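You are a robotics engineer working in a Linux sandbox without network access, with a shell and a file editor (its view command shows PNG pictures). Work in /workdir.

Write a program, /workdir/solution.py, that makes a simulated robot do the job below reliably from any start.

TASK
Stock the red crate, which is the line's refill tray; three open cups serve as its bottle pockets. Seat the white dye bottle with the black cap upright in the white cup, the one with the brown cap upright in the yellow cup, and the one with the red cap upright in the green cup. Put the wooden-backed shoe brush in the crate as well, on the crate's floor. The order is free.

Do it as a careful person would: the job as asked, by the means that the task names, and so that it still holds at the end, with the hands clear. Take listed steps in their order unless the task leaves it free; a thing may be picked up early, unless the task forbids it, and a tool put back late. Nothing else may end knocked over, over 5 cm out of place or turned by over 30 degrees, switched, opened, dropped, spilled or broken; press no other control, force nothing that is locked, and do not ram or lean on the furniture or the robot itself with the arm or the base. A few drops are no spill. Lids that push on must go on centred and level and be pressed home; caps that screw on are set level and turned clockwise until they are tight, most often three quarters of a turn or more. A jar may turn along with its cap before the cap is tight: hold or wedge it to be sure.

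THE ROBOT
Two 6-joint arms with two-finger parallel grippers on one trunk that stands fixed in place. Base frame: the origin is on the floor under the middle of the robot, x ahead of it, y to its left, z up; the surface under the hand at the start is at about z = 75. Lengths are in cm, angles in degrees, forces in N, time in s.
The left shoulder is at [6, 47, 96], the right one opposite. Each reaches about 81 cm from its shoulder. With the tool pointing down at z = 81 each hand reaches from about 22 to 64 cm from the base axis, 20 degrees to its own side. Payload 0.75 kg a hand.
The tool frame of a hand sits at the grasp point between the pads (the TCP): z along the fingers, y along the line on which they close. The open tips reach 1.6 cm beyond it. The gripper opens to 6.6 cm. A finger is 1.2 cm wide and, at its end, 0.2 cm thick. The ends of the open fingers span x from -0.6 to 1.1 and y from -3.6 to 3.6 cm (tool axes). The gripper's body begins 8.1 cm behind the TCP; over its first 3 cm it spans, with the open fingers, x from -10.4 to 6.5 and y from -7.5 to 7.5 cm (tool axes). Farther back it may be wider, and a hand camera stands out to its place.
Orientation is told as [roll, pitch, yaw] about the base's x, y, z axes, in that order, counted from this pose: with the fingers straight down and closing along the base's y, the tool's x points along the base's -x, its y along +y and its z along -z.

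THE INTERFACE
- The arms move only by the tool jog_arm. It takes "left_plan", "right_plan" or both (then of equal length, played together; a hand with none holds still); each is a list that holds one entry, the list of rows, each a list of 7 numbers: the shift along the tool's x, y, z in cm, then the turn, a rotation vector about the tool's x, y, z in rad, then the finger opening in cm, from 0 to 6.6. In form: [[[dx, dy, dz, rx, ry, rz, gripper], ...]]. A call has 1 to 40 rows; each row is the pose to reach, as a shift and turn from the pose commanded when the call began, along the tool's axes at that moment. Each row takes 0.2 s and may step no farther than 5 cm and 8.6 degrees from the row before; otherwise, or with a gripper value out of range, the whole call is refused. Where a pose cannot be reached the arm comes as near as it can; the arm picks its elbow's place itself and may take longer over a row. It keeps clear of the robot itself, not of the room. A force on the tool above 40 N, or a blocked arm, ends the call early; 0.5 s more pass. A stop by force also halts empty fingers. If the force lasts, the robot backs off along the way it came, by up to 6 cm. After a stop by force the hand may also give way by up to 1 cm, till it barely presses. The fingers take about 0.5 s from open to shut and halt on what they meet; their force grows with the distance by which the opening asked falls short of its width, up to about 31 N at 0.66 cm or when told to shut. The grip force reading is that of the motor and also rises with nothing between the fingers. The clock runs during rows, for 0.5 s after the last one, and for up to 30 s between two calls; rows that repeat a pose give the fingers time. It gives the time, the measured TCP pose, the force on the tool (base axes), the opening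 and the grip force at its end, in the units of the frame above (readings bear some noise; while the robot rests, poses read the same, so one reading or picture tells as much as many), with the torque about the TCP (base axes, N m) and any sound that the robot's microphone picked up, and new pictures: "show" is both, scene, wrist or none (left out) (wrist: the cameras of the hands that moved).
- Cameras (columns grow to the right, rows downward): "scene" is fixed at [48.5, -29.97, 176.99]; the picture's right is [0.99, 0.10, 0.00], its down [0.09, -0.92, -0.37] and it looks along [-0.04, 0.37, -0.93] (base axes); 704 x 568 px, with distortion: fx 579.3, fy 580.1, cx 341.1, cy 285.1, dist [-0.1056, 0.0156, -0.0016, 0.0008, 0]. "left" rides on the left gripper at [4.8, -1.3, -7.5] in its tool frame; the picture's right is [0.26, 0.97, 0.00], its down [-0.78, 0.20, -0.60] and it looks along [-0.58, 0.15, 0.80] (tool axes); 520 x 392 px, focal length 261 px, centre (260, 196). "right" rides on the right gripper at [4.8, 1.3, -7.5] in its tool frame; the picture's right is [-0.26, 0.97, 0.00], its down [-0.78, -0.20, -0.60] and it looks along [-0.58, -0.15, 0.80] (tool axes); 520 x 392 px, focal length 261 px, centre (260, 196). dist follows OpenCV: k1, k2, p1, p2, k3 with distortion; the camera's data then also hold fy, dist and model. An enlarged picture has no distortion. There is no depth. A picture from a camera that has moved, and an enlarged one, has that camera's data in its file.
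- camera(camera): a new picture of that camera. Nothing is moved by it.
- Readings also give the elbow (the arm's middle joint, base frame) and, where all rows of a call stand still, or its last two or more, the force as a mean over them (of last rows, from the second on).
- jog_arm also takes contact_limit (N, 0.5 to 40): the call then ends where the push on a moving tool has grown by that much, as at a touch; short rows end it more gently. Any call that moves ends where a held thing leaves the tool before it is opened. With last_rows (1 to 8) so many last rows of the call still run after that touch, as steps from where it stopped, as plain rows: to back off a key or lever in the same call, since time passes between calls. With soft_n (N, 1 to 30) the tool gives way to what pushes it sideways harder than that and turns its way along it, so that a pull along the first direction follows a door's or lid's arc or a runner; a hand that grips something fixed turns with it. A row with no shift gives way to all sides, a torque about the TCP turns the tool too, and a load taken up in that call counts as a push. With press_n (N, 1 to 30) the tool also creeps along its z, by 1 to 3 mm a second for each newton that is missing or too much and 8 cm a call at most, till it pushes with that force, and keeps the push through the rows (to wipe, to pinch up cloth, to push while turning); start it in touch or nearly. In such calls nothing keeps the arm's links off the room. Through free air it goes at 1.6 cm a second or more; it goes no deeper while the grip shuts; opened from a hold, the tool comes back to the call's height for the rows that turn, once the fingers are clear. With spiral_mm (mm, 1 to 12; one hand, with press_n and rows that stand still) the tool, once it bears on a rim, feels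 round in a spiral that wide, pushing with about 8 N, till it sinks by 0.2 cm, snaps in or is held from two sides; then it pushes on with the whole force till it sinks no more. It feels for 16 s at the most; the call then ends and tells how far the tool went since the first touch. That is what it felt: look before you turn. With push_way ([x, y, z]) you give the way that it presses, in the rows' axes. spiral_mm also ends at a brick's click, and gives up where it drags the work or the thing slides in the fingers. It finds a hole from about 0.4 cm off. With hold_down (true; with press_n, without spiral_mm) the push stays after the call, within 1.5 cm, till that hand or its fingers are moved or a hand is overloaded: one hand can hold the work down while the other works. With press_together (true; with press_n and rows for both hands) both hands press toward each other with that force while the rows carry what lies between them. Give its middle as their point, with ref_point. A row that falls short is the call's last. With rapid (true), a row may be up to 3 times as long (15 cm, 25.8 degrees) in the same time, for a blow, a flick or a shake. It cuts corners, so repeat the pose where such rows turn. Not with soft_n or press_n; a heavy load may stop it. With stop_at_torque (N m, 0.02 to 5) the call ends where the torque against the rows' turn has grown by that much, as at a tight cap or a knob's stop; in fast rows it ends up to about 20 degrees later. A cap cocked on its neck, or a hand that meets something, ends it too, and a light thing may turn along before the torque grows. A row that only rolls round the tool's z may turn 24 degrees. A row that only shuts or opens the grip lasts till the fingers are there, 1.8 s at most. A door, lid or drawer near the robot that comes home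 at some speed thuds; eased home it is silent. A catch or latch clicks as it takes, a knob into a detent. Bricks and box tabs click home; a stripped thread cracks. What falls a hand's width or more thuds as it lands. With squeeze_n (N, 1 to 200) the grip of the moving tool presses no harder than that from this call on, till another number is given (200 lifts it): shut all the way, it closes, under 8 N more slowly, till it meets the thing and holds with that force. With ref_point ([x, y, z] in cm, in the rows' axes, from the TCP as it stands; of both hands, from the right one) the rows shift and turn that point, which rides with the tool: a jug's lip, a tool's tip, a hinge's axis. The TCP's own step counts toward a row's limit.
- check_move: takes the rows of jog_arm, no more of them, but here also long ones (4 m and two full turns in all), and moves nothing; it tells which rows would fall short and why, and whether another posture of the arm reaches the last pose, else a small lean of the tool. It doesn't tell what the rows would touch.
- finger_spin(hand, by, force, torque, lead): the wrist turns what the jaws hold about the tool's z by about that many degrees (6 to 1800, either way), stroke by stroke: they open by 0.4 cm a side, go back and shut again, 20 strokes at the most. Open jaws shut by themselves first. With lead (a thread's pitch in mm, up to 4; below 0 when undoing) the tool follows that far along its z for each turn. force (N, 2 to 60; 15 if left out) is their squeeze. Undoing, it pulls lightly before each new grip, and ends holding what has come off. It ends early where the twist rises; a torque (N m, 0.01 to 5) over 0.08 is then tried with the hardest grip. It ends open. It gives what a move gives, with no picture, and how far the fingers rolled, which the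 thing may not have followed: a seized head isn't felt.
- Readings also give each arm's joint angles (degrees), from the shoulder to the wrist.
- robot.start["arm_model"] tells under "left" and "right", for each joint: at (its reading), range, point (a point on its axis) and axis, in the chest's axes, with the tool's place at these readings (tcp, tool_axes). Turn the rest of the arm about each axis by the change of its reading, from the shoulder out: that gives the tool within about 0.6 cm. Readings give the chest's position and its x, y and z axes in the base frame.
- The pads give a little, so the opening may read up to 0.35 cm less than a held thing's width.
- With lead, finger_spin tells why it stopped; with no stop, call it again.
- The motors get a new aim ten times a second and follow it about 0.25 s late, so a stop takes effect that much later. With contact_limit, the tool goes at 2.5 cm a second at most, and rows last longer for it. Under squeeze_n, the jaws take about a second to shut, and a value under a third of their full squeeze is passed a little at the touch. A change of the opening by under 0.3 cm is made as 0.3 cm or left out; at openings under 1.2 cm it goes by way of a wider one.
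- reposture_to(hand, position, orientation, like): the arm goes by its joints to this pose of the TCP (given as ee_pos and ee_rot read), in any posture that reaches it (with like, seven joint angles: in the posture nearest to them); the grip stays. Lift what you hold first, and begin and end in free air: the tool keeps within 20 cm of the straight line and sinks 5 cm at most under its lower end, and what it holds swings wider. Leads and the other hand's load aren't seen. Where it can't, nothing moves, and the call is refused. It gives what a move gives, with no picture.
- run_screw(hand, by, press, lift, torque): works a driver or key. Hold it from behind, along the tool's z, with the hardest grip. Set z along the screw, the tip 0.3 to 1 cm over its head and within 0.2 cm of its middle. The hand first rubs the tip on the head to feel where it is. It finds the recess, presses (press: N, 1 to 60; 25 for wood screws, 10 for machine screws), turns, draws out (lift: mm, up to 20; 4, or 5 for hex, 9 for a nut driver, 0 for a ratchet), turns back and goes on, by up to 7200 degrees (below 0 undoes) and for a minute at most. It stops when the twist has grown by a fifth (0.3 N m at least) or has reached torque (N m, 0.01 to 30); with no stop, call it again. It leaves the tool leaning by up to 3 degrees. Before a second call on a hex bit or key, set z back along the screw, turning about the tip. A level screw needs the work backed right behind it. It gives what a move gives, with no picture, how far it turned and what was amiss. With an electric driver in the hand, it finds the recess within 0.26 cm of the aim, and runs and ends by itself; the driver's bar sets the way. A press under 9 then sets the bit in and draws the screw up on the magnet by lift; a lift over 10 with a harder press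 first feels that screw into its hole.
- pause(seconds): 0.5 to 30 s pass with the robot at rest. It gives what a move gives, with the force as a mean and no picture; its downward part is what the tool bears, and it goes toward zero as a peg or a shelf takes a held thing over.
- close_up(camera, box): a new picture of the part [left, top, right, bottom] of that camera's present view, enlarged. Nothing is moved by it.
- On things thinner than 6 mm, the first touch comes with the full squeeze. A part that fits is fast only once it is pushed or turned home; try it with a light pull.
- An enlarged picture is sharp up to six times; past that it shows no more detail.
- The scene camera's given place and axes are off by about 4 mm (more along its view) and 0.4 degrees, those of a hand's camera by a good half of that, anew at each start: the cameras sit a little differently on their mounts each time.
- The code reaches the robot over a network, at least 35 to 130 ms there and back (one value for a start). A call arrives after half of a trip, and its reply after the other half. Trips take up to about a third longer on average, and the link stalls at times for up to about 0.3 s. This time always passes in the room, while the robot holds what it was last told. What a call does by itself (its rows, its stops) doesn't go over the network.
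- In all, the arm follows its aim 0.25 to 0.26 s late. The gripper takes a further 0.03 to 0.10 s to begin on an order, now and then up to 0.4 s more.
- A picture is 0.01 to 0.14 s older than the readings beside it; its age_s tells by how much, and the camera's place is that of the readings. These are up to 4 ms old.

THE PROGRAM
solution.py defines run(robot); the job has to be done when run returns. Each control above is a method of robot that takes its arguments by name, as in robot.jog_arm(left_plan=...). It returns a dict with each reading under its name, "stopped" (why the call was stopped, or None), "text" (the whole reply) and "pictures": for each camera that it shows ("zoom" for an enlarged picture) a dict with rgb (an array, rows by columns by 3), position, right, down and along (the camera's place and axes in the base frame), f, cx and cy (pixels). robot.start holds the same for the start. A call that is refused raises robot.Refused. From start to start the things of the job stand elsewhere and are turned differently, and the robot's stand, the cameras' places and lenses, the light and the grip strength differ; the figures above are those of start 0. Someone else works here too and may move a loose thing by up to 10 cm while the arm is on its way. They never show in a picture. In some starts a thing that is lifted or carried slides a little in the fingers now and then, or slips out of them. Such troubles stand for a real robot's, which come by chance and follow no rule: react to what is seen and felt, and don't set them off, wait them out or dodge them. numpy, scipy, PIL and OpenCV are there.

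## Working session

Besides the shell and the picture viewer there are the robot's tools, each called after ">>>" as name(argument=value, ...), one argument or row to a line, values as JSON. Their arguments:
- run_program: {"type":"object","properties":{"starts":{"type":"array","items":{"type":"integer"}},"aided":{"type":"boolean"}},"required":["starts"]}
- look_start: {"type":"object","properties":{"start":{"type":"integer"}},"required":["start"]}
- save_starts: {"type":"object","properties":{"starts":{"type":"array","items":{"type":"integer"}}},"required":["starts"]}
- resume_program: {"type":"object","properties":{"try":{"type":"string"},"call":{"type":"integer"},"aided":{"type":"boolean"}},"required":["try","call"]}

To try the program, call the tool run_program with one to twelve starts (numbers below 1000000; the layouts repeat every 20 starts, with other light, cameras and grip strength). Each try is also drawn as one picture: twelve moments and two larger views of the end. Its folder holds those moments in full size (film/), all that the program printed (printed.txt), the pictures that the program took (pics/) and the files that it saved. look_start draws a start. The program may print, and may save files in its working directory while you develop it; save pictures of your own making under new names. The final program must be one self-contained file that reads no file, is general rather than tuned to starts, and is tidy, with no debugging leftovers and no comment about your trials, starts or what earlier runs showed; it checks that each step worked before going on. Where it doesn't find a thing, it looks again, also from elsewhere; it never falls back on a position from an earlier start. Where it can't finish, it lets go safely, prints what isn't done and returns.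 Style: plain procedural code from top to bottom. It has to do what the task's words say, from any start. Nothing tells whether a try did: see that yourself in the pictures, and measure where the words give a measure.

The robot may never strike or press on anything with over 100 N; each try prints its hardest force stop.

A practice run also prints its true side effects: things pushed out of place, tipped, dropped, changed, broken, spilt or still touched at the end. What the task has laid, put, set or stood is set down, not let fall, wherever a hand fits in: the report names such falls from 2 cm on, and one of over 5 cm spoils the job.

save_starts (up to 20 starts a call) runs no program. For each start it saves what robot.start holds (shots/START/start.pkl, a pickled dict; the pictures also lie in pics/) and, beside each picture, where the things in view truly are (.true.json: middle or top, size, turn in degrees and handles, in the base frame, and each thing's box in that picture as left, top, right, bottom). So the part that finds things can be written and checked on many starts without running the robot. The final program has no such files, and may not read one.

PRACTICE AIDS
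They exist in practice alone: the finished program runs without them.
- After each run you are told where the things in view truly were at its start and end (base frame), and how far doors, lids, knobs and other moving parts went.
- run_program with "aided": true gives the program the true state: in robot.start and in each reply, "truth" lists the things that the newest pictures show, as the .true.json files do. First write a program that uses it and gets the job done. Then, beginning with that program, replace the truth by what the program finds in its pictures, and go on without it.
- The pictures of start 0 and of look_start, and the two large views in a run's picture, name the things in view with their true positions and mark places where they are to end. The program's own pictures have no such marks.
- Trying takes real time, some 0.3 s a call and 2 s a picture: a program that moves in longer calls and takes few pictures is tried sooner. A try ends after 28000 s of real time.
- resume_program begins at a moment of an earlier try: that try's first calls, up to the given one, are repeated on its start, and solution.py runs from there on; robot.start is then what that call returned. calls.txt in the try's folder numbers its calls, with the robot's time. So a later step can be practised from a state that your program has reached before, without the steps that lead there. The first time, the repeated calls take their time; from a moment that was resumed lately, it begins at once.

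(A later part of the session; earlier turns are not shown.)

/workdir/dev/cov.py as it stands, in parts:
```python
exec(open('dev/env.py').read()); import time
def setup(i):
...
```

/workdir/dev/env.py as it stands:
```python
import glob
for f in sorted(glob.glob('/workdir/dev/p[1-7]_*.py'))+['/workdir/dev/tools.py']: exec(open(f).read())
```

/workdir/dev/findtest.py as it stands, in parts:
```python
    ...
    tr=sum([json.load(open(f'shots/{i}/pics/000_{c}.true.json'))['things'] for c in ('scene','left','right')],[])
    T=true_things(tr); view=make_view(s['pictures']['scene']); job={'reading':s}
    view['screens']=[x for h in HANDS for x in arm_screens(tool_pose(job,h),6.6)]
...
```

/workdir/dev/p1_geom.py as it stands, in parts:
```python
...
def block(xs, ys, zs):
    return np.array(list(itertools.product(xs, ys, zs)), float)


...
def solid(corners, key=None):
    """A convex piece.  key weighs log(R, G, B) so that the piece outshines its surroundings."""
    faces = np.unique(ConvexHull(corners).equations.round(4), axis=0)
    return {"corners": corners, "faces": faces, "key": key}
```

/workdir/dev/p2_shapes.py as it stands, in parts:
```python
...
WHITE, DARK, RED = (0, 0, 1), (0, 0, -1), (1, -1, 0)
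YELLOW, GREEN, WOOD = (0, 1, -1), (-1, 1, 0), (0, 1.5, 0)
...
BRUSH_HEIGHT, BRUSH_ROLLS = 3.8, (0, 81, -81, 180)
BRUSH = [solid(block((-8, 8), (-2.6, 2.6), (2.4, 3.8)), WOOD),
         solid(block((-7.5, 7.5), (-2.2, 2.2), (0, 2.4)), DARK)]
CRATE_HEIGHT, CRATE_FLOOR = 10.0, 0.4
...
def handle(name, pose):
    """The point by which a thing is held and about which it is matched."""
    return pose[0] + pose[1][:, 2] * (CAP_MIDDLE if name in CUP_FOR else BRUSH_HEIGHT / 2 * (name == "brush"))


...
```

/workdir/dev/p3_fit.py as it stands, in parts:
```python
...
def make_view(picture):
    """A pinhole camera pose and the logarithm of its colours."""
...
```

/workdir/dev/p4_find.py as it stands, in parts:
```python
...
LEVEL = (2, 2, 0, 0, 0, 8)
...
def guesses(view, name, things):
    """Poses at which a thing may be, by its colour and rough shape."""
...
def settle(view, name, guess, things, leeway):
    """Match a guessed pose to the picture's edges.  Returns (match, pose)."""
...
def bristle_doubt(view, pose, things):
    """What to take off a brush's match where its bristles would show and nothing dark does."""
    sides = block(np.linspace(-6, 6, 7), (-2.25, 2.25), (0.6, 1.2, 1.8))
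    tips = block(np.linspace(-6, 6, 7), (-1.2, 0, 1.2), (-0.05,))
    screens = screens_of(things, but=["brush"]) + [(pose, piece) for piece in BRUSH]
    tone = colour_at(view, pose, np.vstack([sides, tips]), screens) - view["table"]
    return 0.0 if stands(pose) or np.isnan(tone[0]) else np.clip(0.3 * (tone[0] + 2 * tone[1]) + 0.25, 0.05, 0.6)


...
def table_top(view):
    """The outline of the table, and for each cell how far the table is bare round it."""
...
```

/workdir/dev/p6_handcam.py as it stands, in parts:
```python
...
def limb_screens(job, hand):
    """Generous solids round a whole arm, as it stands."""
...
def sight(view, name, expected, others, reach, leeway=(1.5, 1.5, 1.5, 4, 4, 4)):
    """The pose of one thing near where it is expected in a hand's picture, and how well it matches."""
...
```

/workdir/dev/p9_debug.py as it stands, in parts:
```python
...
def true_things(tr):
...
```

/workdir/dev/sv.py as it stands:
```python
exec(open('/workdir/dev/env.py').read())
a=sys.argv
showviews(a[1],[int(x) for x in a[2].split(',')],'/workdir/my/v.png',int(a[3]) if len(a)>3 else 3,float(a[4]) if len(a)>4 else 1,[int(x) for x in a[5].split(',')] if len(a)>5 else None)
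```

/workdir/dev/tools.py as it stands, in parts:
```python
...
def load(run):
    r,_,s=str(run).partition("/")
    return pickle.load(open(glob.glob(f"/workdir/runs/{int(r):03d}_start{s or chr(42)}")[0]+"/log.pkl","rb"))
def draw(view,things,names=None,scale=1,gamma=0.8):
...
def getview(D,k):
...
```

```bash
cd /workdir; cut -c1-170 runs/018_start9/out.txt | grep -v "found [cwyg]\|travel" | head -60; sed -n 60,72p runs/013_start13/calls.txt;  cut -c1-170 runs/013_start13/out.txt | grep -v "found [cwyg]\|travel" | head -60
```

```text
2 51s found red bottle 1.0 stands | off [-0.5 -0.4 -0. ] ax [-0.  0.]
2 51s found black bottle 0.93 stands | off [-0.4 -0.4  0. ] ax [0. 0.]
2 51s found brown bottle 0.91 stands | off [-0.4 -0.4 -0. ] ax [0. 0.]
2 51s found brush 0.93 | off [-0.7 -0.1 -0.1] ax [-0.   0.1]
3 51s plan brush across -1.55 right [ 38.97  48.61  79.17   0.32 -10.8  -35.13] (array([36.73,  6.08, 77.59]), 100)
5 62s register {'crate': 0.88, 'white cup': 0.97, 'yellow cup': 0.98, 'green cup': 1.0} v0
9 69s take brush 3.0 match 0.86 error [-0.86  1.46  4.12] | off [-0.4  1.5  2.8] ax [0.8 0.4] v1
11 71s take brush 0.2 match 0.85 error [0.2  0.2  3.16] | off [-1.   1.4  2.2] ax [0.8 0.4] v2
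13 72s take brush 0 match 0.86 error [-0.35 -0.43  1.31] | off [-0.1  1.3  1.7] ax [1.3 0.5] v3
15 73s take brush 0 match 0.88 error [-0.31 -0.03  0.23] | off [0.2 1.2 1.4] ax [2.1 0.5] v4
17 74s take brush 0 match 0.85 error [-0.39  0.16 -0.11] | off [0.3 1.1 1.2] ax [2.7 0.5] v5
19 75s take brush 0 match 0.87 error [-0.38 -0.02  0.03] | off [0.7 1.2 1.3] ax [3.2 0.5] v6
21 76s take brush 0 match 0.9 error [-0.18  0.1  -0.04] | off [0.8 1.2 1.3] ax [3.6 0.5] v7
22 78s width 3.71
23 80s STOP stopped in row 6 (right hand): the held thing left the tool; the commanded pose is now the measured one
28 95s found red bottle 1.0 stands | off [-0.5 -0.4 -0. ] ax [-0.  0.]
28 95s found black bottle 0.91 stands | off [-0.4 -0.4  0. ] ax [0. 0.]
28 95s found brown bottle 0.91 stands | off [-0.4 -0.4 -0. ] ax [0. 0.]
28 95s found brush 0.95 | off [-0.6 -0.2 -0.1] ax [ 0.  -0.3]
29 95s plan brush across -1.5 right [ 39.06  48.07  79.17   5.55  -7.1  -38.2 ] (array([37.7 ,  6.41, 77.59]), 90)
31 108s register {'crate': 0.85, 'white cup': 1.0, 'yellow cup': 0.98, 'green cup': 1.0} v8
35 116s take brush 3.0 match 0.76 error [-1.19  1.18  4.45] | off [0.8 1.6 3.1] ax [0.4 0.2] v9
37 117s take brush 0.2 match 0.83 error [0.02 0.19 3.38] | off [0.6 1.6 2.5] ax [0.5 0.3] v10
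39 118s take brush 0 match 0.78 error [-0.61 -0.33  1.24] | off [1.5 1.5 1.9] ax [1.4 0.5] v11
41 120s take brush 0 match 0.76 error [-0.67 -0.12  0.2 ] | off [1.8 1.4 1.5] ax [2.8 0.4] v12
43 120s take brush 0 match 0.81 error [-0.5   0.04 -0.12] | off [2.3 1.4 1.4] ax [4.  0.4] v13
45 122s take brush 0 match 0.83 error [-0.34 -0.07 -0.03] | off [2.7 1.4 1.4] ax [4.2 0.4] v14
47 123s take brush 0 match 0.77 error [-0.48  0.15 -0.08] | off [3.2 1.5 1.6] ax [5.  0.5] v15
51 138s found red bottle 1.0 stands | off [-0.5 -0.4 -0. ] ax [-0.  0.]
51 138s found black bottle 0.93 stands | off [-0.4 -0.4 -0. ] ax [0. 0.]
51 138s found brown bottle 0.91 stands | off [-0.4 -0.4 -0. ] ax [0. 0.]
51 138s found brush 0.91 | off [-0.6 -0.2 -0.1] ax [ 0.  -0.3]
52 138s plan brush across -1.05 right [ 37.64  49.68  79.17   0.5  -10.79 -36.08] (array([37.73,  6.55, 77.59]), 100)
54 151s register {'crate': 0.85, 'white cup': 0.87, 'yellow cup': 0.98, 'green cup': 1.0} v16
57 158s take brush 3.0 match 0.98 error [2.53 1.01 4.34] | off [-3.3  1.2  2.8] ax [0.2 0.2] v17
61 173s found red bottle 1.0 stands | off [-0.5 -0.4 -0. ] ax [-0.  0.]
61 173s found black bottle 0.91 stands | off [-0.4 -0.4  0. ] ax [0. 0.]
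61 173s found brown bottle 0.91 stands | off [-0.4 -0.4 -0. ] ax [0. 0.]
61 173s found brush 0.91 | off [-0.6 -0.2 -0.1] ax [ 0.  -0.3]
62 173s plan brush across -1.3 right [ 37.64  49.68  79.17   0.5  -10.79 -36.07] (array([37.69,  6.45, 77.59]), 90)
64 186s register {'crate': 0.83, 'white cup': 0.95, 'yellow cup': 0.98, 'green cup': 1.0} v18
68 193s take brush 3.0 match 0.98 error [2.58 1.09 4.28] | off [-3.3  1.2  2.9] ax [0.3 0.2] v19
72 208s found red bottle 1.0 stands | off [-0.5 -0.4 -0. ] ax [-0.  0.]
72 208s found black bottle 0.93 stands | off [-0.4 -0.4 -0. ] ax [0. 0.]
72 208s found brown bottle 0.91 stands | off [-0.4 -0.4 -0. ] ax [0. 0.]
72 208s found brush 0.91 | off [-0.5 -0.2 -0.1] ax [ 0.  -0.3]
73 208s plan black bottle cap -0.5 left [-12.17  29.79  89.97 -30.    -0.    -0.  ] (array([49.53, 25.62, 75.8 ]), 0)
75 218s register {'crate': 0.0, 'white cup': 0.94, 'yellow cup': 0.99, 'green cup': 1.0} v20
79 222s take black bottle 3.0 match 0.98 error [-0.34  0.45  7.38] | off [-0.  -0.2  0.2] ax [0.2 0.8] v21
81 224s take black bottle 0.2 match 1.0 error [0.03 0.36 2.92] | off [-0.1 -0.1  0.1] ax [0.2 0.7] v22
83 225s take black bottle 0 match 0.97 error [0.09 0.15 0.18] | off [-0.1 -0.1  0. ] ax [0.3 0.7] v23
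84 227s width 2.61
86 230s lifted black bottle match 0.96 w 2.61 slid [ 0.1  -0.24  0.  ] tilt 3 | off [-0.2 -0.1 -0. ] ax [0.6 1. ] v24
88 233s put black bottle [0.96, 0.98] error [  0.96   0.1  -15.16] askew 3.3 w 2.61 | off [-0.5 -0.4  0.4] ax [-0.6  0.8] v25
90 235s put black bottle [0.91, 0.97] error [ -0.66   0.48 -11.48] askew 1.1 w 2.61 | off [-0.4 -0.3  0.3] ax [0.5 0.7] v26
92 236s put black bottle [0.94, 0.97] error [  0.21   0.18 -10.32] askew 1.3 w 2.61 | off [-0.3 -0.4  0.4] ax [ 0.5 -0.4] v27
94 238s put black bottle [0.93, 0.94] error [ 0.15  0.21 -6.99] askew 0.8 w 2.61 | off [-0.4 -0.5  0.4] ax [ 0.4 -0.1] v28
96 240s put black bottle [1.0, 0.92] error [-0.54  0.35 -0.39] askew 1.3 w 2.61 | off [-0.1 -0.6  0.4] ax [-0.2 -1.2] v29
101 254s found red bottle 1.0 stands | off [-0.5 -0.4 -0. ] ax [-0.  0.]
101 254s found black bottle 0.96 stands | off [-0.5 -0.4  0. ] ax [-0.  0.]
60 111.6 s jog_arm
61 111.7 s camera
62 114.0 s jog_arm
63 114.0 s camera
64 115.7 s jog_arm
65 115.8 s camera
66 118.7 s jog_arm
67 124.1 s jog_arm
68 129.7 s jog_arm
69 129.8 s camera
70 133.2 s camera
71 136.5 s camera
72 139.8 s camera
3 12s found red bottle 0.98 stands | off [ 0.25 -0.07  0.  ] ax [-0. -0.]
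3 12s found brown bottle 0.91 stands | off [ 0.28 -0.07  0.  ] ax [-0. -0.]
3 12s found black bottle 0.91 stands | off [ 0.27 -0.11  0.  ] ax [-0.  0.]
3 12s found brush 1.0 | off [ 0.3  -0.14  0.  ] ax [-0. -0.]
3 12s plan brush back -0.07 right [ 38.21  56.37  78.6   -4.72  -3.71 -38.14] (array([43.29,  6.73, 75.4 ]), 90)
5 23s register {'crate': 0.76, 'white cup': 0.81, 'yellow cup': 0.93, 'green cup': 0.91} v0
9 31s take brush 3.0 match 1.0 error [-0.08 -0.38  7.99] | off [ 0.91 -0.12 -0.01] ax [-1.6 -2.1] v1
11 32s take brush 0.2 match 1.0 error [-0.04  0.21  2.65] | off [0.75 0.14 0.04] ax [-1.4 -2.7] v2
13 34s take brush 0 match 0.97 error [0.15 0.01 0.36] | off [0.65 0.24 0.08] ax [-1.3 -2.6] v3
15 35s take brush 0 match 0.97 error [ 0.12 -0.04  0.01] | off [0.64 0.25 0.09] ax [-1.3 -2.6] v4
16 36s width 5.12
18 39s lifted brush match 0.89 w 5.12 slid [-0.09 -0.04 -0.2 ] tilt 4 | off [0.59 0.13 0.11] ax [-3.6 -1.6] v5
20 46s put brush [0.93] error [ -0.43   0.49 -14.92] askew 9.7 w 5.12 | off [ 0.33  0.44 -0.08] ax [ 7.8 -5.7] v6
22 47s put brush [0.78] error [ -0.38  -0.7  -13.31] askew 11.1 w 5.12 | off [0.28 0.52 0.01] ax [ 8.7 -6.8] v7
24 49s put brush [0.83] error [ -0.15  -0.46 -11.9 ] askew 9.5 w 5.12 | off [0.24 0.49 0.  ] ax [ 7.8 -5.3] v8
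26 50s put brush [0.85] error [ -0.24  -0.46 -11.57] askew 9.3 w 5.12 | off [ 0.33  0.49 -0.03] ax [ 7.6 -5.3] v9
28 52s put brush [0.86] error [ -0.48  -0.32 -11.13] askew 9.4 w 5.12 | off [ 0.37  0.55 -0.07] ax [ 7.3 -5.9] v10
30 53s put brush [0.87] error [ -0.38  -0.41 -10.97] askew 9.7 w 5.12 | off [ 0.37  0.54 -0.13] ax [ 7.6 -5.9] v11
32 55s put brush [0.84] error [ -0.28  -0.47 -10.98] askew 9.7 w 5.12 | off [ 0.37  0.5  -0.12] ax [ 7.8 -5.8] v12
34 56s put brush [0.87] error [ -0.28  -0.43 -11.14] askew 9.6 w 5.12 | off [ 0.47  0.56 -0.16] ax [ 7.5 -5.9] v13
36 58s put brush [0.86] error [ -0.33  -0.5  -11.28] askew 9.8 w 5.12 | off [ 0.52  0.62 -0.22] ax [ 7.8 -5.9] v14
38 60s put brush [0.86] error [ -0.33  -0.49 -11.3 ] askew 9.8 w 5.12 | off [ 0.52  0.52 -0.2 ] ax [ 7.7 -6. ] v15
40 61s put brush [0.84] error [ -0.31  -0.43 -10.91] askew 9.6 w 5.12 | off [ 0.51  0.56 -0.19] ax [ 7.7 -5.7] v16
42 62s put brush [0.87] error [ -0.28  -0.37 -10.97] askew 9.2 w 5.12 | off [ 0.47  0.6  -0.23] ax [ 7.4 -5.4] v17
44 64s put brush [0.86] error [ -0.35  -0.47 -10.83] askew 9.8 w 5.12 | off [ 0.54  0.6  -0.17] ax [ 7.8 -5.8] v18
46 66s put brush [0.88] error [ -0.36  -0.46 -10.8 ] askew 9.8 w 5.12 | off [ 0.55  0.59 -0.2 ] ax [ 7.8 -5.9] v19
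47 67s let go brush [ 55.3  -12.14  75.  ]
48 69s STOP stopped in row 4 (right hand): the force on the tool passed its limit at 40 N (the readings are from after the
48 69s let go brush [28.8  0.  75. ]
50 76s set down brush 5.0 [0.2  0.69 5.58]
51 78s set down brush 1.5 [-0.08  0.1   1.34]
52 79s set down brush -0.8 [ 0.05  0.17 -0.24]
57 94s found red bottle 0.98 stands | off [ 0.25 -0.07  0.  ] ax [-0. -0.]
57 94s found black bottle 0.91 stands | off [ 0.27 -0.11  0.  ] ax [-0.  0.]
57 94s found brown bottle 0.9 stands | off [ 0.28 -0.06  0.  ] ax [-0. -0.]
57 94s found brush 0.69 | off [ 0.45 -0.2  -0.  ] ax [-0. -0.]
57 94s plan brush back 2.77 left [-63.92  53.11  78.6   -0.    -0.   -27.89] (array([44.28,  8.74, 75.4 ]), -90)
59 106s register {'crate': 0.89, 'white cup': 0.9, 'yellow cup': 0.88, 'green cup': 0.9} v20
63 114s take brush 3.0 match 1.0 error [-0.06 -0.95  8.38] | off [-0.15 -0.43 -0.67] ax [-1.1  0.1] v21
65 116s take brush 0.2 match 0.04 error [-0.48 -0.74  2.13] | off [-2.68 -5.54  0.09] ax [-1.7  0.1] v22
69 130s found red bottle 0.98 stands | off [ 0.25 -0.07  0.  ] ax [-0. -0.]
69 130s found brown bottle 0.92 stands | off [ 0.28 -0.06  0.  ] ax [-0. -0.]
69 130s found black bottle 0.9 stands | off [ 0.27 -0.11  0.  ] ax [-0.  0.]
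69 130s found brush 0.71 | off [ 0.42 -0.17 -0.  ] ax [-0. -0.]
69 130s no plan brush [31.22  4.03 75.  ] [-0.  0.  1.]
69 130s plan black bottle cap -0.5 left [ -9.82  35.32  89.97 -30.    -0.    -0.  ] (array([55.3, 26. , 75.8]), 0)
70 130s found red bottle 0.98 stands | off [ 0.25 -0.07  0.  ] ax [-0. -0.]
70 130s found brown bottle 0.91 stands | off [ 0.28 -0.06  0.  ] ax [-0. -0.]
70 130s found black bottle 0.9 stands | off [ 0.27 -0.11  0.  ] ax [-0.  0.]
70 130s found brush 0.72 | off [ 0.42 -0.17 -0.  ] ax [-0. -0.]
70 130s no plan brush [31.22  4.03 75.  ] [-0.  0.  1.]
70 130s plan black bottle cap -0.5 left [ -9.82  35.32  89.97 -30.    -0.    -0.  ] (array([55.3 , 26.01, 75.8 ]), 0)
71 130s found red bottle 0.98 stands | off [ 0.25 -0.07  0.  ] ax [-0. -0.]
71 130s found brown bottle 0.91 stands | off [ 0.28 -0.06  0.  ] ax [-0. -0.]
71 130s found black bottle 0.9 stands | off [ 0.27 -0.11  0.  ] ax [-0.  0.]
71 130s found brush 0.72 | off [ 0.42 -0.18 -0.  ] ax [-0.  0.]
71 130s no plan brush [31.22  4.02 75.  ] [0. 0. 1.]
71 130s plan black bottle cap 1.0 left [ -9.83  35.12  89.82 -45.    -0.    -0.  ] (array([55.3, 26. , 75.8]), 0)
72 130s found red bottle 0.98 stands | off [ 0.25 -0.07  0.  ] ax [-0. -0.]
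72 130s found brown bottle 0.91 stands | off [ 0.28 -0.06  0.  ] ax [-0. -0.]
```

```bash
cd /workdir; cut -c1-170 runs/018_start9/out.txt | grep "brush" | tail -32; python3 dev/sv.py 18/9 1,3,7,9,15,17 3 1
```

```text
167 371s found brush 0.91 | off [-0.6 -0.2 -0.1] ax [ 0.  -0.3]
168 371s plan brush across -1.22 right [ 37.63  49.68  79.17   5.38  -7.22 -36.83] (array([ 27.16, -15.89,  77.19]), 61)
171 384s take brush 3.0 match 0.97 error [2.66 0.95 4.57] | off [-2.9  1.2  3.1] ax [0.2 0.2] v51
174 391s found brush 0.91 | off [-0.6 -0.2 -0.1] ax [ 0.  -0.3]
175 391s plan brush across -1.22 right [ 37.64  49.68  79.17   5.38  -7.22 -36.84] (array([ 27.16, -15.89,  77.19]), 61)
179 404s take brush 3.0 match 0.98 error [2.6  0.96 4.53] | off [-2.9  1.2  3.1] ax [0.2 0.2] v52
182 412s found brush 0.91 | off [-0.6 -0.2 -0.1] ax [ 0.  -0.3]
183 412s plan brush across -1.22 right [ 37.63  49.68  79.17   5.37  -7.23 -36.78] (array([ 27.16, -15.9 ,  77.19]), 61)
187 425s take brush 3.0 match 0.84 error [0.15 1.04 4.43] | off [-0.7  1.4  3. ] ax [-0.1  0.2] v53
189 426s take brush 0.2 match 0.84 error [-0.09  0.3   3.29] | off [-0.7  1.4  2.4] ax [-0.1  0.2] v54
191 428s take brush 0 match 0.87 error [-0.52 -0.28  1.41] | off [0.  1.2 1.6] ax [0.2 0.2] v55
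193 429s take brush 0 match 0.88 error [-0.04 -0.14  0.25] | off [-0.1  1.   1.3] ax [0.2 0.2] v56
196 434s lifted brush match 0.78 w 3.74 slid [ 0.35  0.72 -0.58] tilt 79 | off [-0.4  1.4  1.7] ax [3.3 0.8] v57
196 434s let go brush [ 27.16 -15.9   77.19]
198 441s set down brush 5.0 [0.17 0.2  6.28]
199 442s set down brush 1.5 [0.04 0.08 1.8 ]
200 444s set down brush -0.8 [0.68 0.36 0.42]
204 453s found brush 0.93 | off [-0.8 -0.3 -0.1] ax [ 0.1 -0. ]
205 453s plan brush across -0.41 right [51.31 34.23 79.17 -7.29 -7.99  9.18] (array([36.74,  6.11, 77.59]), 100)
211 472s take brush 3.0 match 0.82 error [-0.33  0.73  4.69] | off [-1.5  0.5  2.7] ax [0.  0.3] v59
213 473s take brush 0.2 match 0.8 error [-0.6   0.09  3.11] | off [-1.5  0.5  2.4] ax [0.6 1.4] v60
215 475s take brush 0 match 0.83 error [ 0.61 -0.27  1.09] | off [-1.1  0.4  1.6] ax [-0.4 -0.3] v61
217 476s take brush 0 match 0.79 error [ 0.12 -0.05  0.25] | off [-1.1  0.3  1.4] ax [-0.4 -0.3] v62
220 481s lifted brush match 0.73 w 3.71 slid [-0.04  0.65 -0.65] tilt 82 | off [-1.4  0.6  1.8] ax [-0.3 -0.1] v63
222 484s put brush [0.54] error [  0.48   0.37 -13.72] askew 1.0 w 3.71 | off [-1.8 -0.2  1.1] ax [ 0.  -1.4] v64
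224 486s put brush [0.68] error [  0.34  -0.29 -11.8 ] askew 0.1 w 3.71 | off [-1.8 -0.3  1.2] ax [ 0.1 -1.5] v65
226 488s put brush [0.81] error [-0.   -0.13 -7.93] askew 0.5 w 3.71 | off [-1.8 -0.2  1.3] ax [ 0.1 -1.5] v66
228 490s put brush [0.89] error [-0.18 -0.07 -2.25] askew 0.2 w 3.71 | off [-1.7 -0.2  1.4] ax [ 0.2 -1.8] v67
230 491s put brush [0.9] error [-0.54 -0.56 -1.41] askew 1.9 w 3.71 | off [-1.7 -0.1  1.3] ax [ 0.6 -3.3] v68
232 493s put brush [0.92] error [-0.63 -0.63 -1.21] askew 2.4 w 3.74 | off [-1.6 -0.   1.1] ax [ 0.5 -2.6] v69
234 494s put brush [0.93] error [-0.7  -0.64 -0.99] askew 1.9 w 3.74 | off [-1.4 -0.   0.9] ax [ 0.3 -1.5] v70
239 511s found brush 0.91 | off [-0.8 -0.4 -0.1] ax [0. 0.]
```

View /workdir/my/v.png

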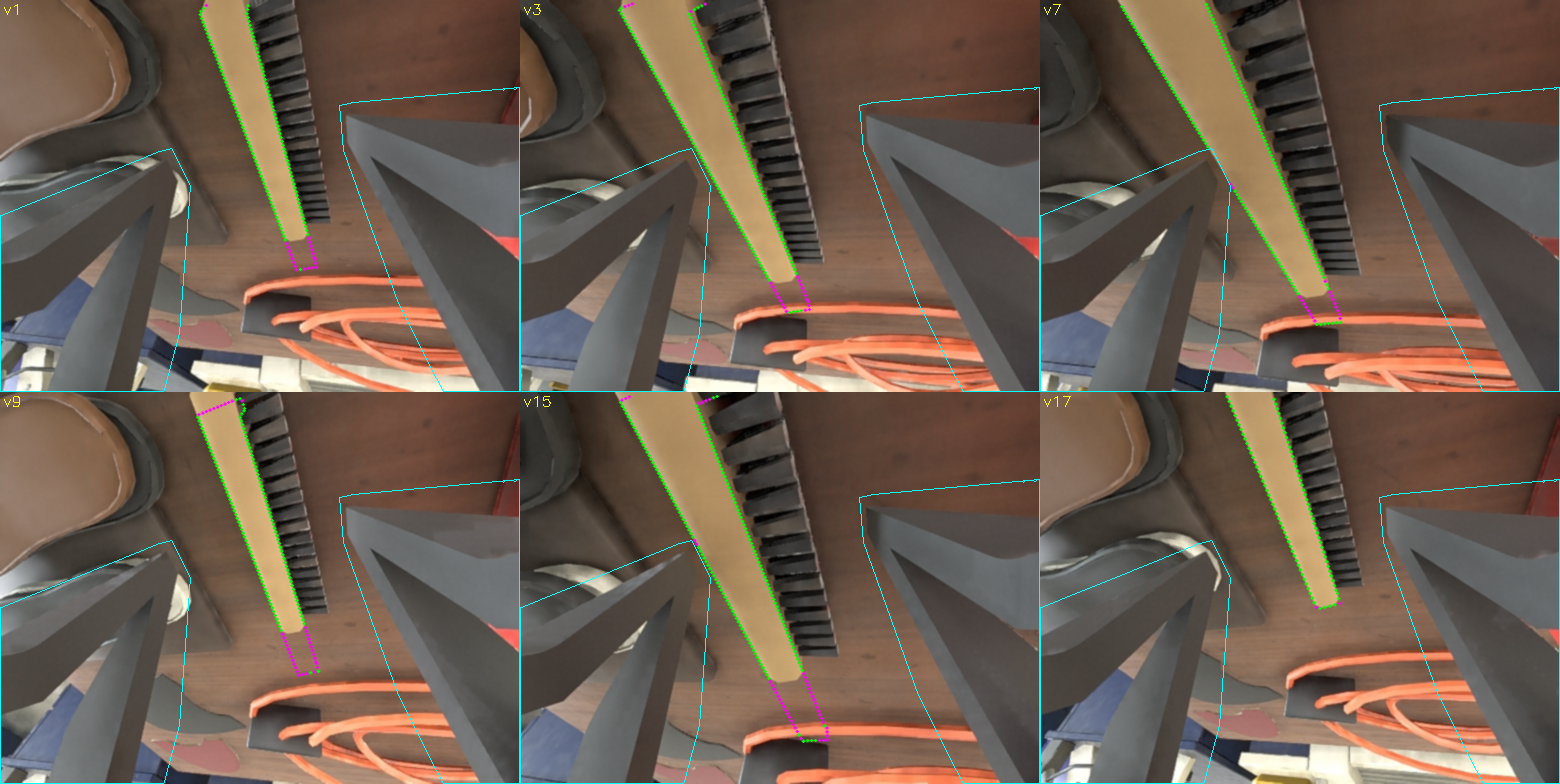

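```bash
cd /workdir; cat > /tmp/br.py <<'EOF'
exec(open('dev/env.py').read())
def truth_at(D,n):
    T={}
    for c in D['calls'][:n+1]:
        if c[2].get('truth') and c[2].get('pictures'): T.update(true_things(c[2]['truth']))
    return T
def setbrush(z0,w=2.6,bw=2.2,L=8):
    BRUSH[0]=solid(block((-L,L),(-w,w),(z0,3.8)),WOOD); BRUSH[1]=solid(block((-7.5,7.5),(-bw,bw),(0,z0)),DARK)
cases=[('18/9',[1,9,17,19,51,53,59]),('17/7',[1,5]),('14/1',[1]),('14/2',[1]),('14/4',[1]),('14/16',[1])]
data=[]
for run,ks in cases:
    D=load(run)
    for k in ks:
        view,v=getview(D,k)
        if v['name']!='brush': continue
        T=truth_at(D,v['n']); p=v['things']['brush']
        # true position, estimated axes
        exp=(handle('brush',T['brush'])-p[1][:,2]*1.9,p[1])
        data.append((run,k,view,exp,T))
for z0 in (2.4,2.2,2.0,1.9,1.8,1.6):
    setbrush(z0); out=[]
    for run,k,view,exp,T in data:
        pose,m=sight(view,'brush',exp,{n:T[n] for n in T if n!='brush'},60)
        out.append(f"{m:.2f}{(handle('brush',pose)-handle('brush',exp)).round(1)}".replace(' ',',').replace(',,',',').replace('[,','['))
    print(z0,' '.join(out))
EOF
time python3 /tmp/br.py
```

```text
Traceback (most recent call last):
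  File "/tmp/br.py", line 12, in <module>
    D=load(run)
  File "<string>", line 9, in load
FileNotFoundError: [Errno 2] No such file or directory: '/workdir/runs/014_start1/log.pkl'

real	0m0.922s
user	0m0.804s
sys	0m0.241s
```

```bash
cd /workdir; ls -la runs/*/log.pkl; ls shots | head -30; ls shots/0 shots/0/pics; nproc; free -g
```

```text
-rw-r--r-- 1 agent agent 15133588 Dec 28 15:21 runs/003_start0/log.pkl
-rw-r--r-- 1 agent agent  6703027 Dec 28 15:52 runs/006_start0/log.pkl
-rw-r--r-- 1 agent agent 37622350 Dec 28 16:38 runs/008_start0/log.pkl
-rw-r--r-- 1 agent agent 39426896 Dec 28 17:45 runs/010_start13/log.pkl
-rw-r--r-- 1 agent agent 36293875 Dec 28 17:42 runs/010_start7/log.pkl
-rw-r--r-- 1 agent agent 15431198 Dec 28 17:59 runs/011_start7/log.pkl
-rw-r--r-- 1 agent agent 14288299 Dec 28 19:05 runs/012_start7/log.pkl
-rw-r--r-- 1 agent agent 38896800 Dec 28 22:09 runs/014_start4/log.pkl
-rw-r--r-- 1 agent agent  1261648 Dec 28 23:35 runs/015_start9/log.pkl
-rw-r--r-- 1 agent agent 28346210 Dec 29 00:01 runs/016_start9/log.pkl
-rw-r--r-- 1 agent agent 36365611 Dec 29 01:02 runs/017_start7/log.pkl
-rw-r--r-- 1 agent agent 73412834 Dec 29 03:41 runs/018_start9/log.pkl
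0
1
10
11
12
13
14
15
16
17
18
19
2
3
4
5
6
7
8
9
shots/0:
pics
start.pkl

shots/0/pics:
000_left.json
000_left.png
000_left.true.json
000_right.json
000_right.png
000_right.true.json
000_scene.json
000_scene.png
000_scene.true.json
2
               total        used        free      shared  buff/cache   available
Mem:               3           0           3           0           0           3
Swap:              0           0           0
```

```bash
cd /workdir; sed -i "s/^cases=.*/cases=[('18\/9',[1,9,17,19,51,53,59]),('17\/7',[1,5]),('14\/4',[1,2]),('10\/13',[1,2])]/" /tmp/br.py; time python3 /tmp/br.py
```

```text
2.4 0.72[1.,1.7,3.,] 0.98[-3.4,1.3,3.1] 0.98[-3.2,1.2,2.8] 0.98[-3.2,1.2,2.9] 0.98[-2.9,1.3,3.,] 0.98[-3.,,1.3,3.,] 0.83[-1.5,0.5,2.7] 1.00[-0.1,-0.5,-0.6] 0.98[-0.,-0.5,-0.7] 1.00[-0.,,0.1,-0.2] 1.00[-0.,,0.1,-0.2] 1.00[0.8,0.1,0.1] 0.96[0.7,0.3,0.1]
2.2 0.88[-0.3,1.,,1.5] 0.98[-1.8,0.9,1.6] 0.98[-1.7,0.8,1.5] 0.98[-1.7,0.8,1.5] 0.98[-1.6,0.8,1.6] 0.98[-1.6,0.8,1.6] 0.89[-0.9,0.4,1.3] 1.00[-0.1,-0.5,-0.6] 0.98[-0.,-0.5,-0.7] 1.00[-0.,,0.1,-0.2] 1.00[-0.,,0.1,-0.2] 1.00[0.9,0.1,0.1] 0.95[0.7,0.3,0.1]
2.0 0.96[-0.2,0.5,0.1] 0.98[-0.3,0.5,0.2] 0.98[-0.3,0.4,0.1] 0.98[-0.2,0.4,0.2] 0.98[-0.2,0.4,0.1] 0.98[-0.2,0.4,0.1] 0.92[-0.3,0.4,0.1] 1.00[-0.1,-0.5,-0.6] 0.98[-0.,-0.5,-0.7] 1.00[-0.,,0.1,-0.2] 1.00[-0.,,0.1,-0.2] 0.98[1.,0.1,0.1] 0.94[0.8,0.3,0.1]
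1.9 0.94[0.2,0.3,-0.4] 0.95[0.4,0.2,-0.5] 0.98[0.4,0.2,-0.6] 0.98[0.5,0.2,-0.5] 0.98[0.5,0.2,-0.6] 0.98[0.5,0.2,-0.6] 0.88[0.,,0.4,-0.6] 1.00[-0.1,-0.5,-0.6] 0.98[-0.,-0.5,-0.7] 1.00[-0.,,0.1,-0.2] 1.00[-0.,,0.1,-0.2] 0.98[1.,0.1,0.1] 0.94[0.8,0.3,0.1]
1.8 0.91[0.2,0.,-1.1] 0.91[1.1,0.1,-1.2] 0.98[1.1,-0.,-1.2] 0.98[1.2,-0.,-1.2] 0.98[1.1,-0.,-1.3] 0.98[1.1,-0.1,-1.3] 0.86[0.3,0.4,-1.2] 1.00[-0.1,-0.5,-0.6] 0.98[-0.,-0.5,-0.7] 1.00[-0.,,0.1,-0.2] 1.00[-0.,,0.1,-0.2] 0.98[1.,0.1,0.1] 0.94[0.9,0.3,0.1]
1.6 0.92[0.3,-0.4,-2.4] 0.87[1.1,-0.4,-2.7] 0.96[2.1,-0.5,-2.6] 0.96[2.1,-0.5,-2.5] 0.98[2.3,-0.5,-2.7] 0.96[2.,-0.5,-2.7] 0.85[1.,,0.3,-2.6] 1.00[-0.1,-0.5,-0.6] 0.98[-0.,-0.5,-0.7] 1.00[-0.,,0.1,-0.2] 1.00[-0.,,0.1,-0.2] 0.97[1.1,0.1,0.1] 0.67[0.9,0.1,1.,]
real	0m8.525s
user	0m7.653s
sys	0m0.445s
```

```bash
cd /workdir; python3 - <<'EOF'
import re
p='dev/p2_shapes.py'; s=open(p).read()
s=s.replace("(2.4, 3.8)), WOOD)","(2.0, 3.8)), WOOD)").replace("block((-7.5, 7.5), (-2.2, 2.2), (0, 2.4))","block((-7.5, 7.5), (-2.28, 2.28), (0, 2.0))")
open(p,'w').write(s)
p='dev/p4_find.py'; s=open(p).read()
s=s.replace("(-2.25, 2.25), (0.6, 1.2, 1.8))","(-2.33, 2.33), (0.5, 1.0, 1.5))")
open(p,'w').write(s)
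EOF
cat > /tmp/m.py <<'EOF'
exec(open('dev/env.py').read())
D=load('17/7')
for k in range(80,88): print(k,D['calls'][k][0],D['calls'][k][1].get('camera'))
c=D['calls'][84]; view=make_view(c[2]['pictures']['scene']); job={'reading':D['calls'][83][2]}
view['screens']=limb_screens(job,'left')+limb_screens(job,'right')
T=true_things(c[2]['truth']); print(T.keys())
p=(np.array([43.2,36,75.]),np.eye(3))
print(settle(view,'red bottle',p,{n:T[n] for n in T if n!='brown bottle'},LEVEL))
print([g[0] for g in guesses(view,'red bottle',T)])
edge=table_top(view)[0]; print(cv2.pointPolygonTest(edge,[43.2,36],True))
im=draw(view,{**T,'brown bottle':p},None,1.5); cv2.imwrite('my/a.png',im)
EOF
python3 /tmp/m.py
```

```text
80 jog_arm None
81 jog_arm None
82 jog_arm None
83 jog_arm None
84 camera scene
85 camera scene
86 jog_arm None
87 camera left
dict_keys(['black bottle', 'brown bottle', 'red bottle', 'brush', 'crate', 'yellow cup', 'green cup'])
(0.9601836235335685, (array([42.88, 35.11, 75.  ]), array([[ 1., -0., -0.],
       [ 0.,  1., -0.],
       [ 0.,  0.,  1.]])))
[array([ 54.8, -15.2,  75.8]), array([21.6, -1.2, 75. ]), array([55.2,  5.6, 75.4]), array([21.6, 16. , 75. ]), array([20.8, 54.8, 75. ]), array([21.6,  4. , 75. ]), array([21.6,  9.6, 75. ]), array([21.6,  6. , 75. ]), array([21.6, 11.6, 75. ]), array([42.4, 29.2, 75. ]), array([55. , -5.1, 75.8]), array([ 55. , -16. ,  75.8]), array([20.  , -1.35, 77.79]), array([20.4 ,  9.85, 77.79]), array([20.4 ,  5.05, 77.79]), array([20.  , 15.05, 77.79]), array([19.6 , 27.05, 77.79]), array([20.  , 24.25, 77.79])]
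8.556149768390929
```

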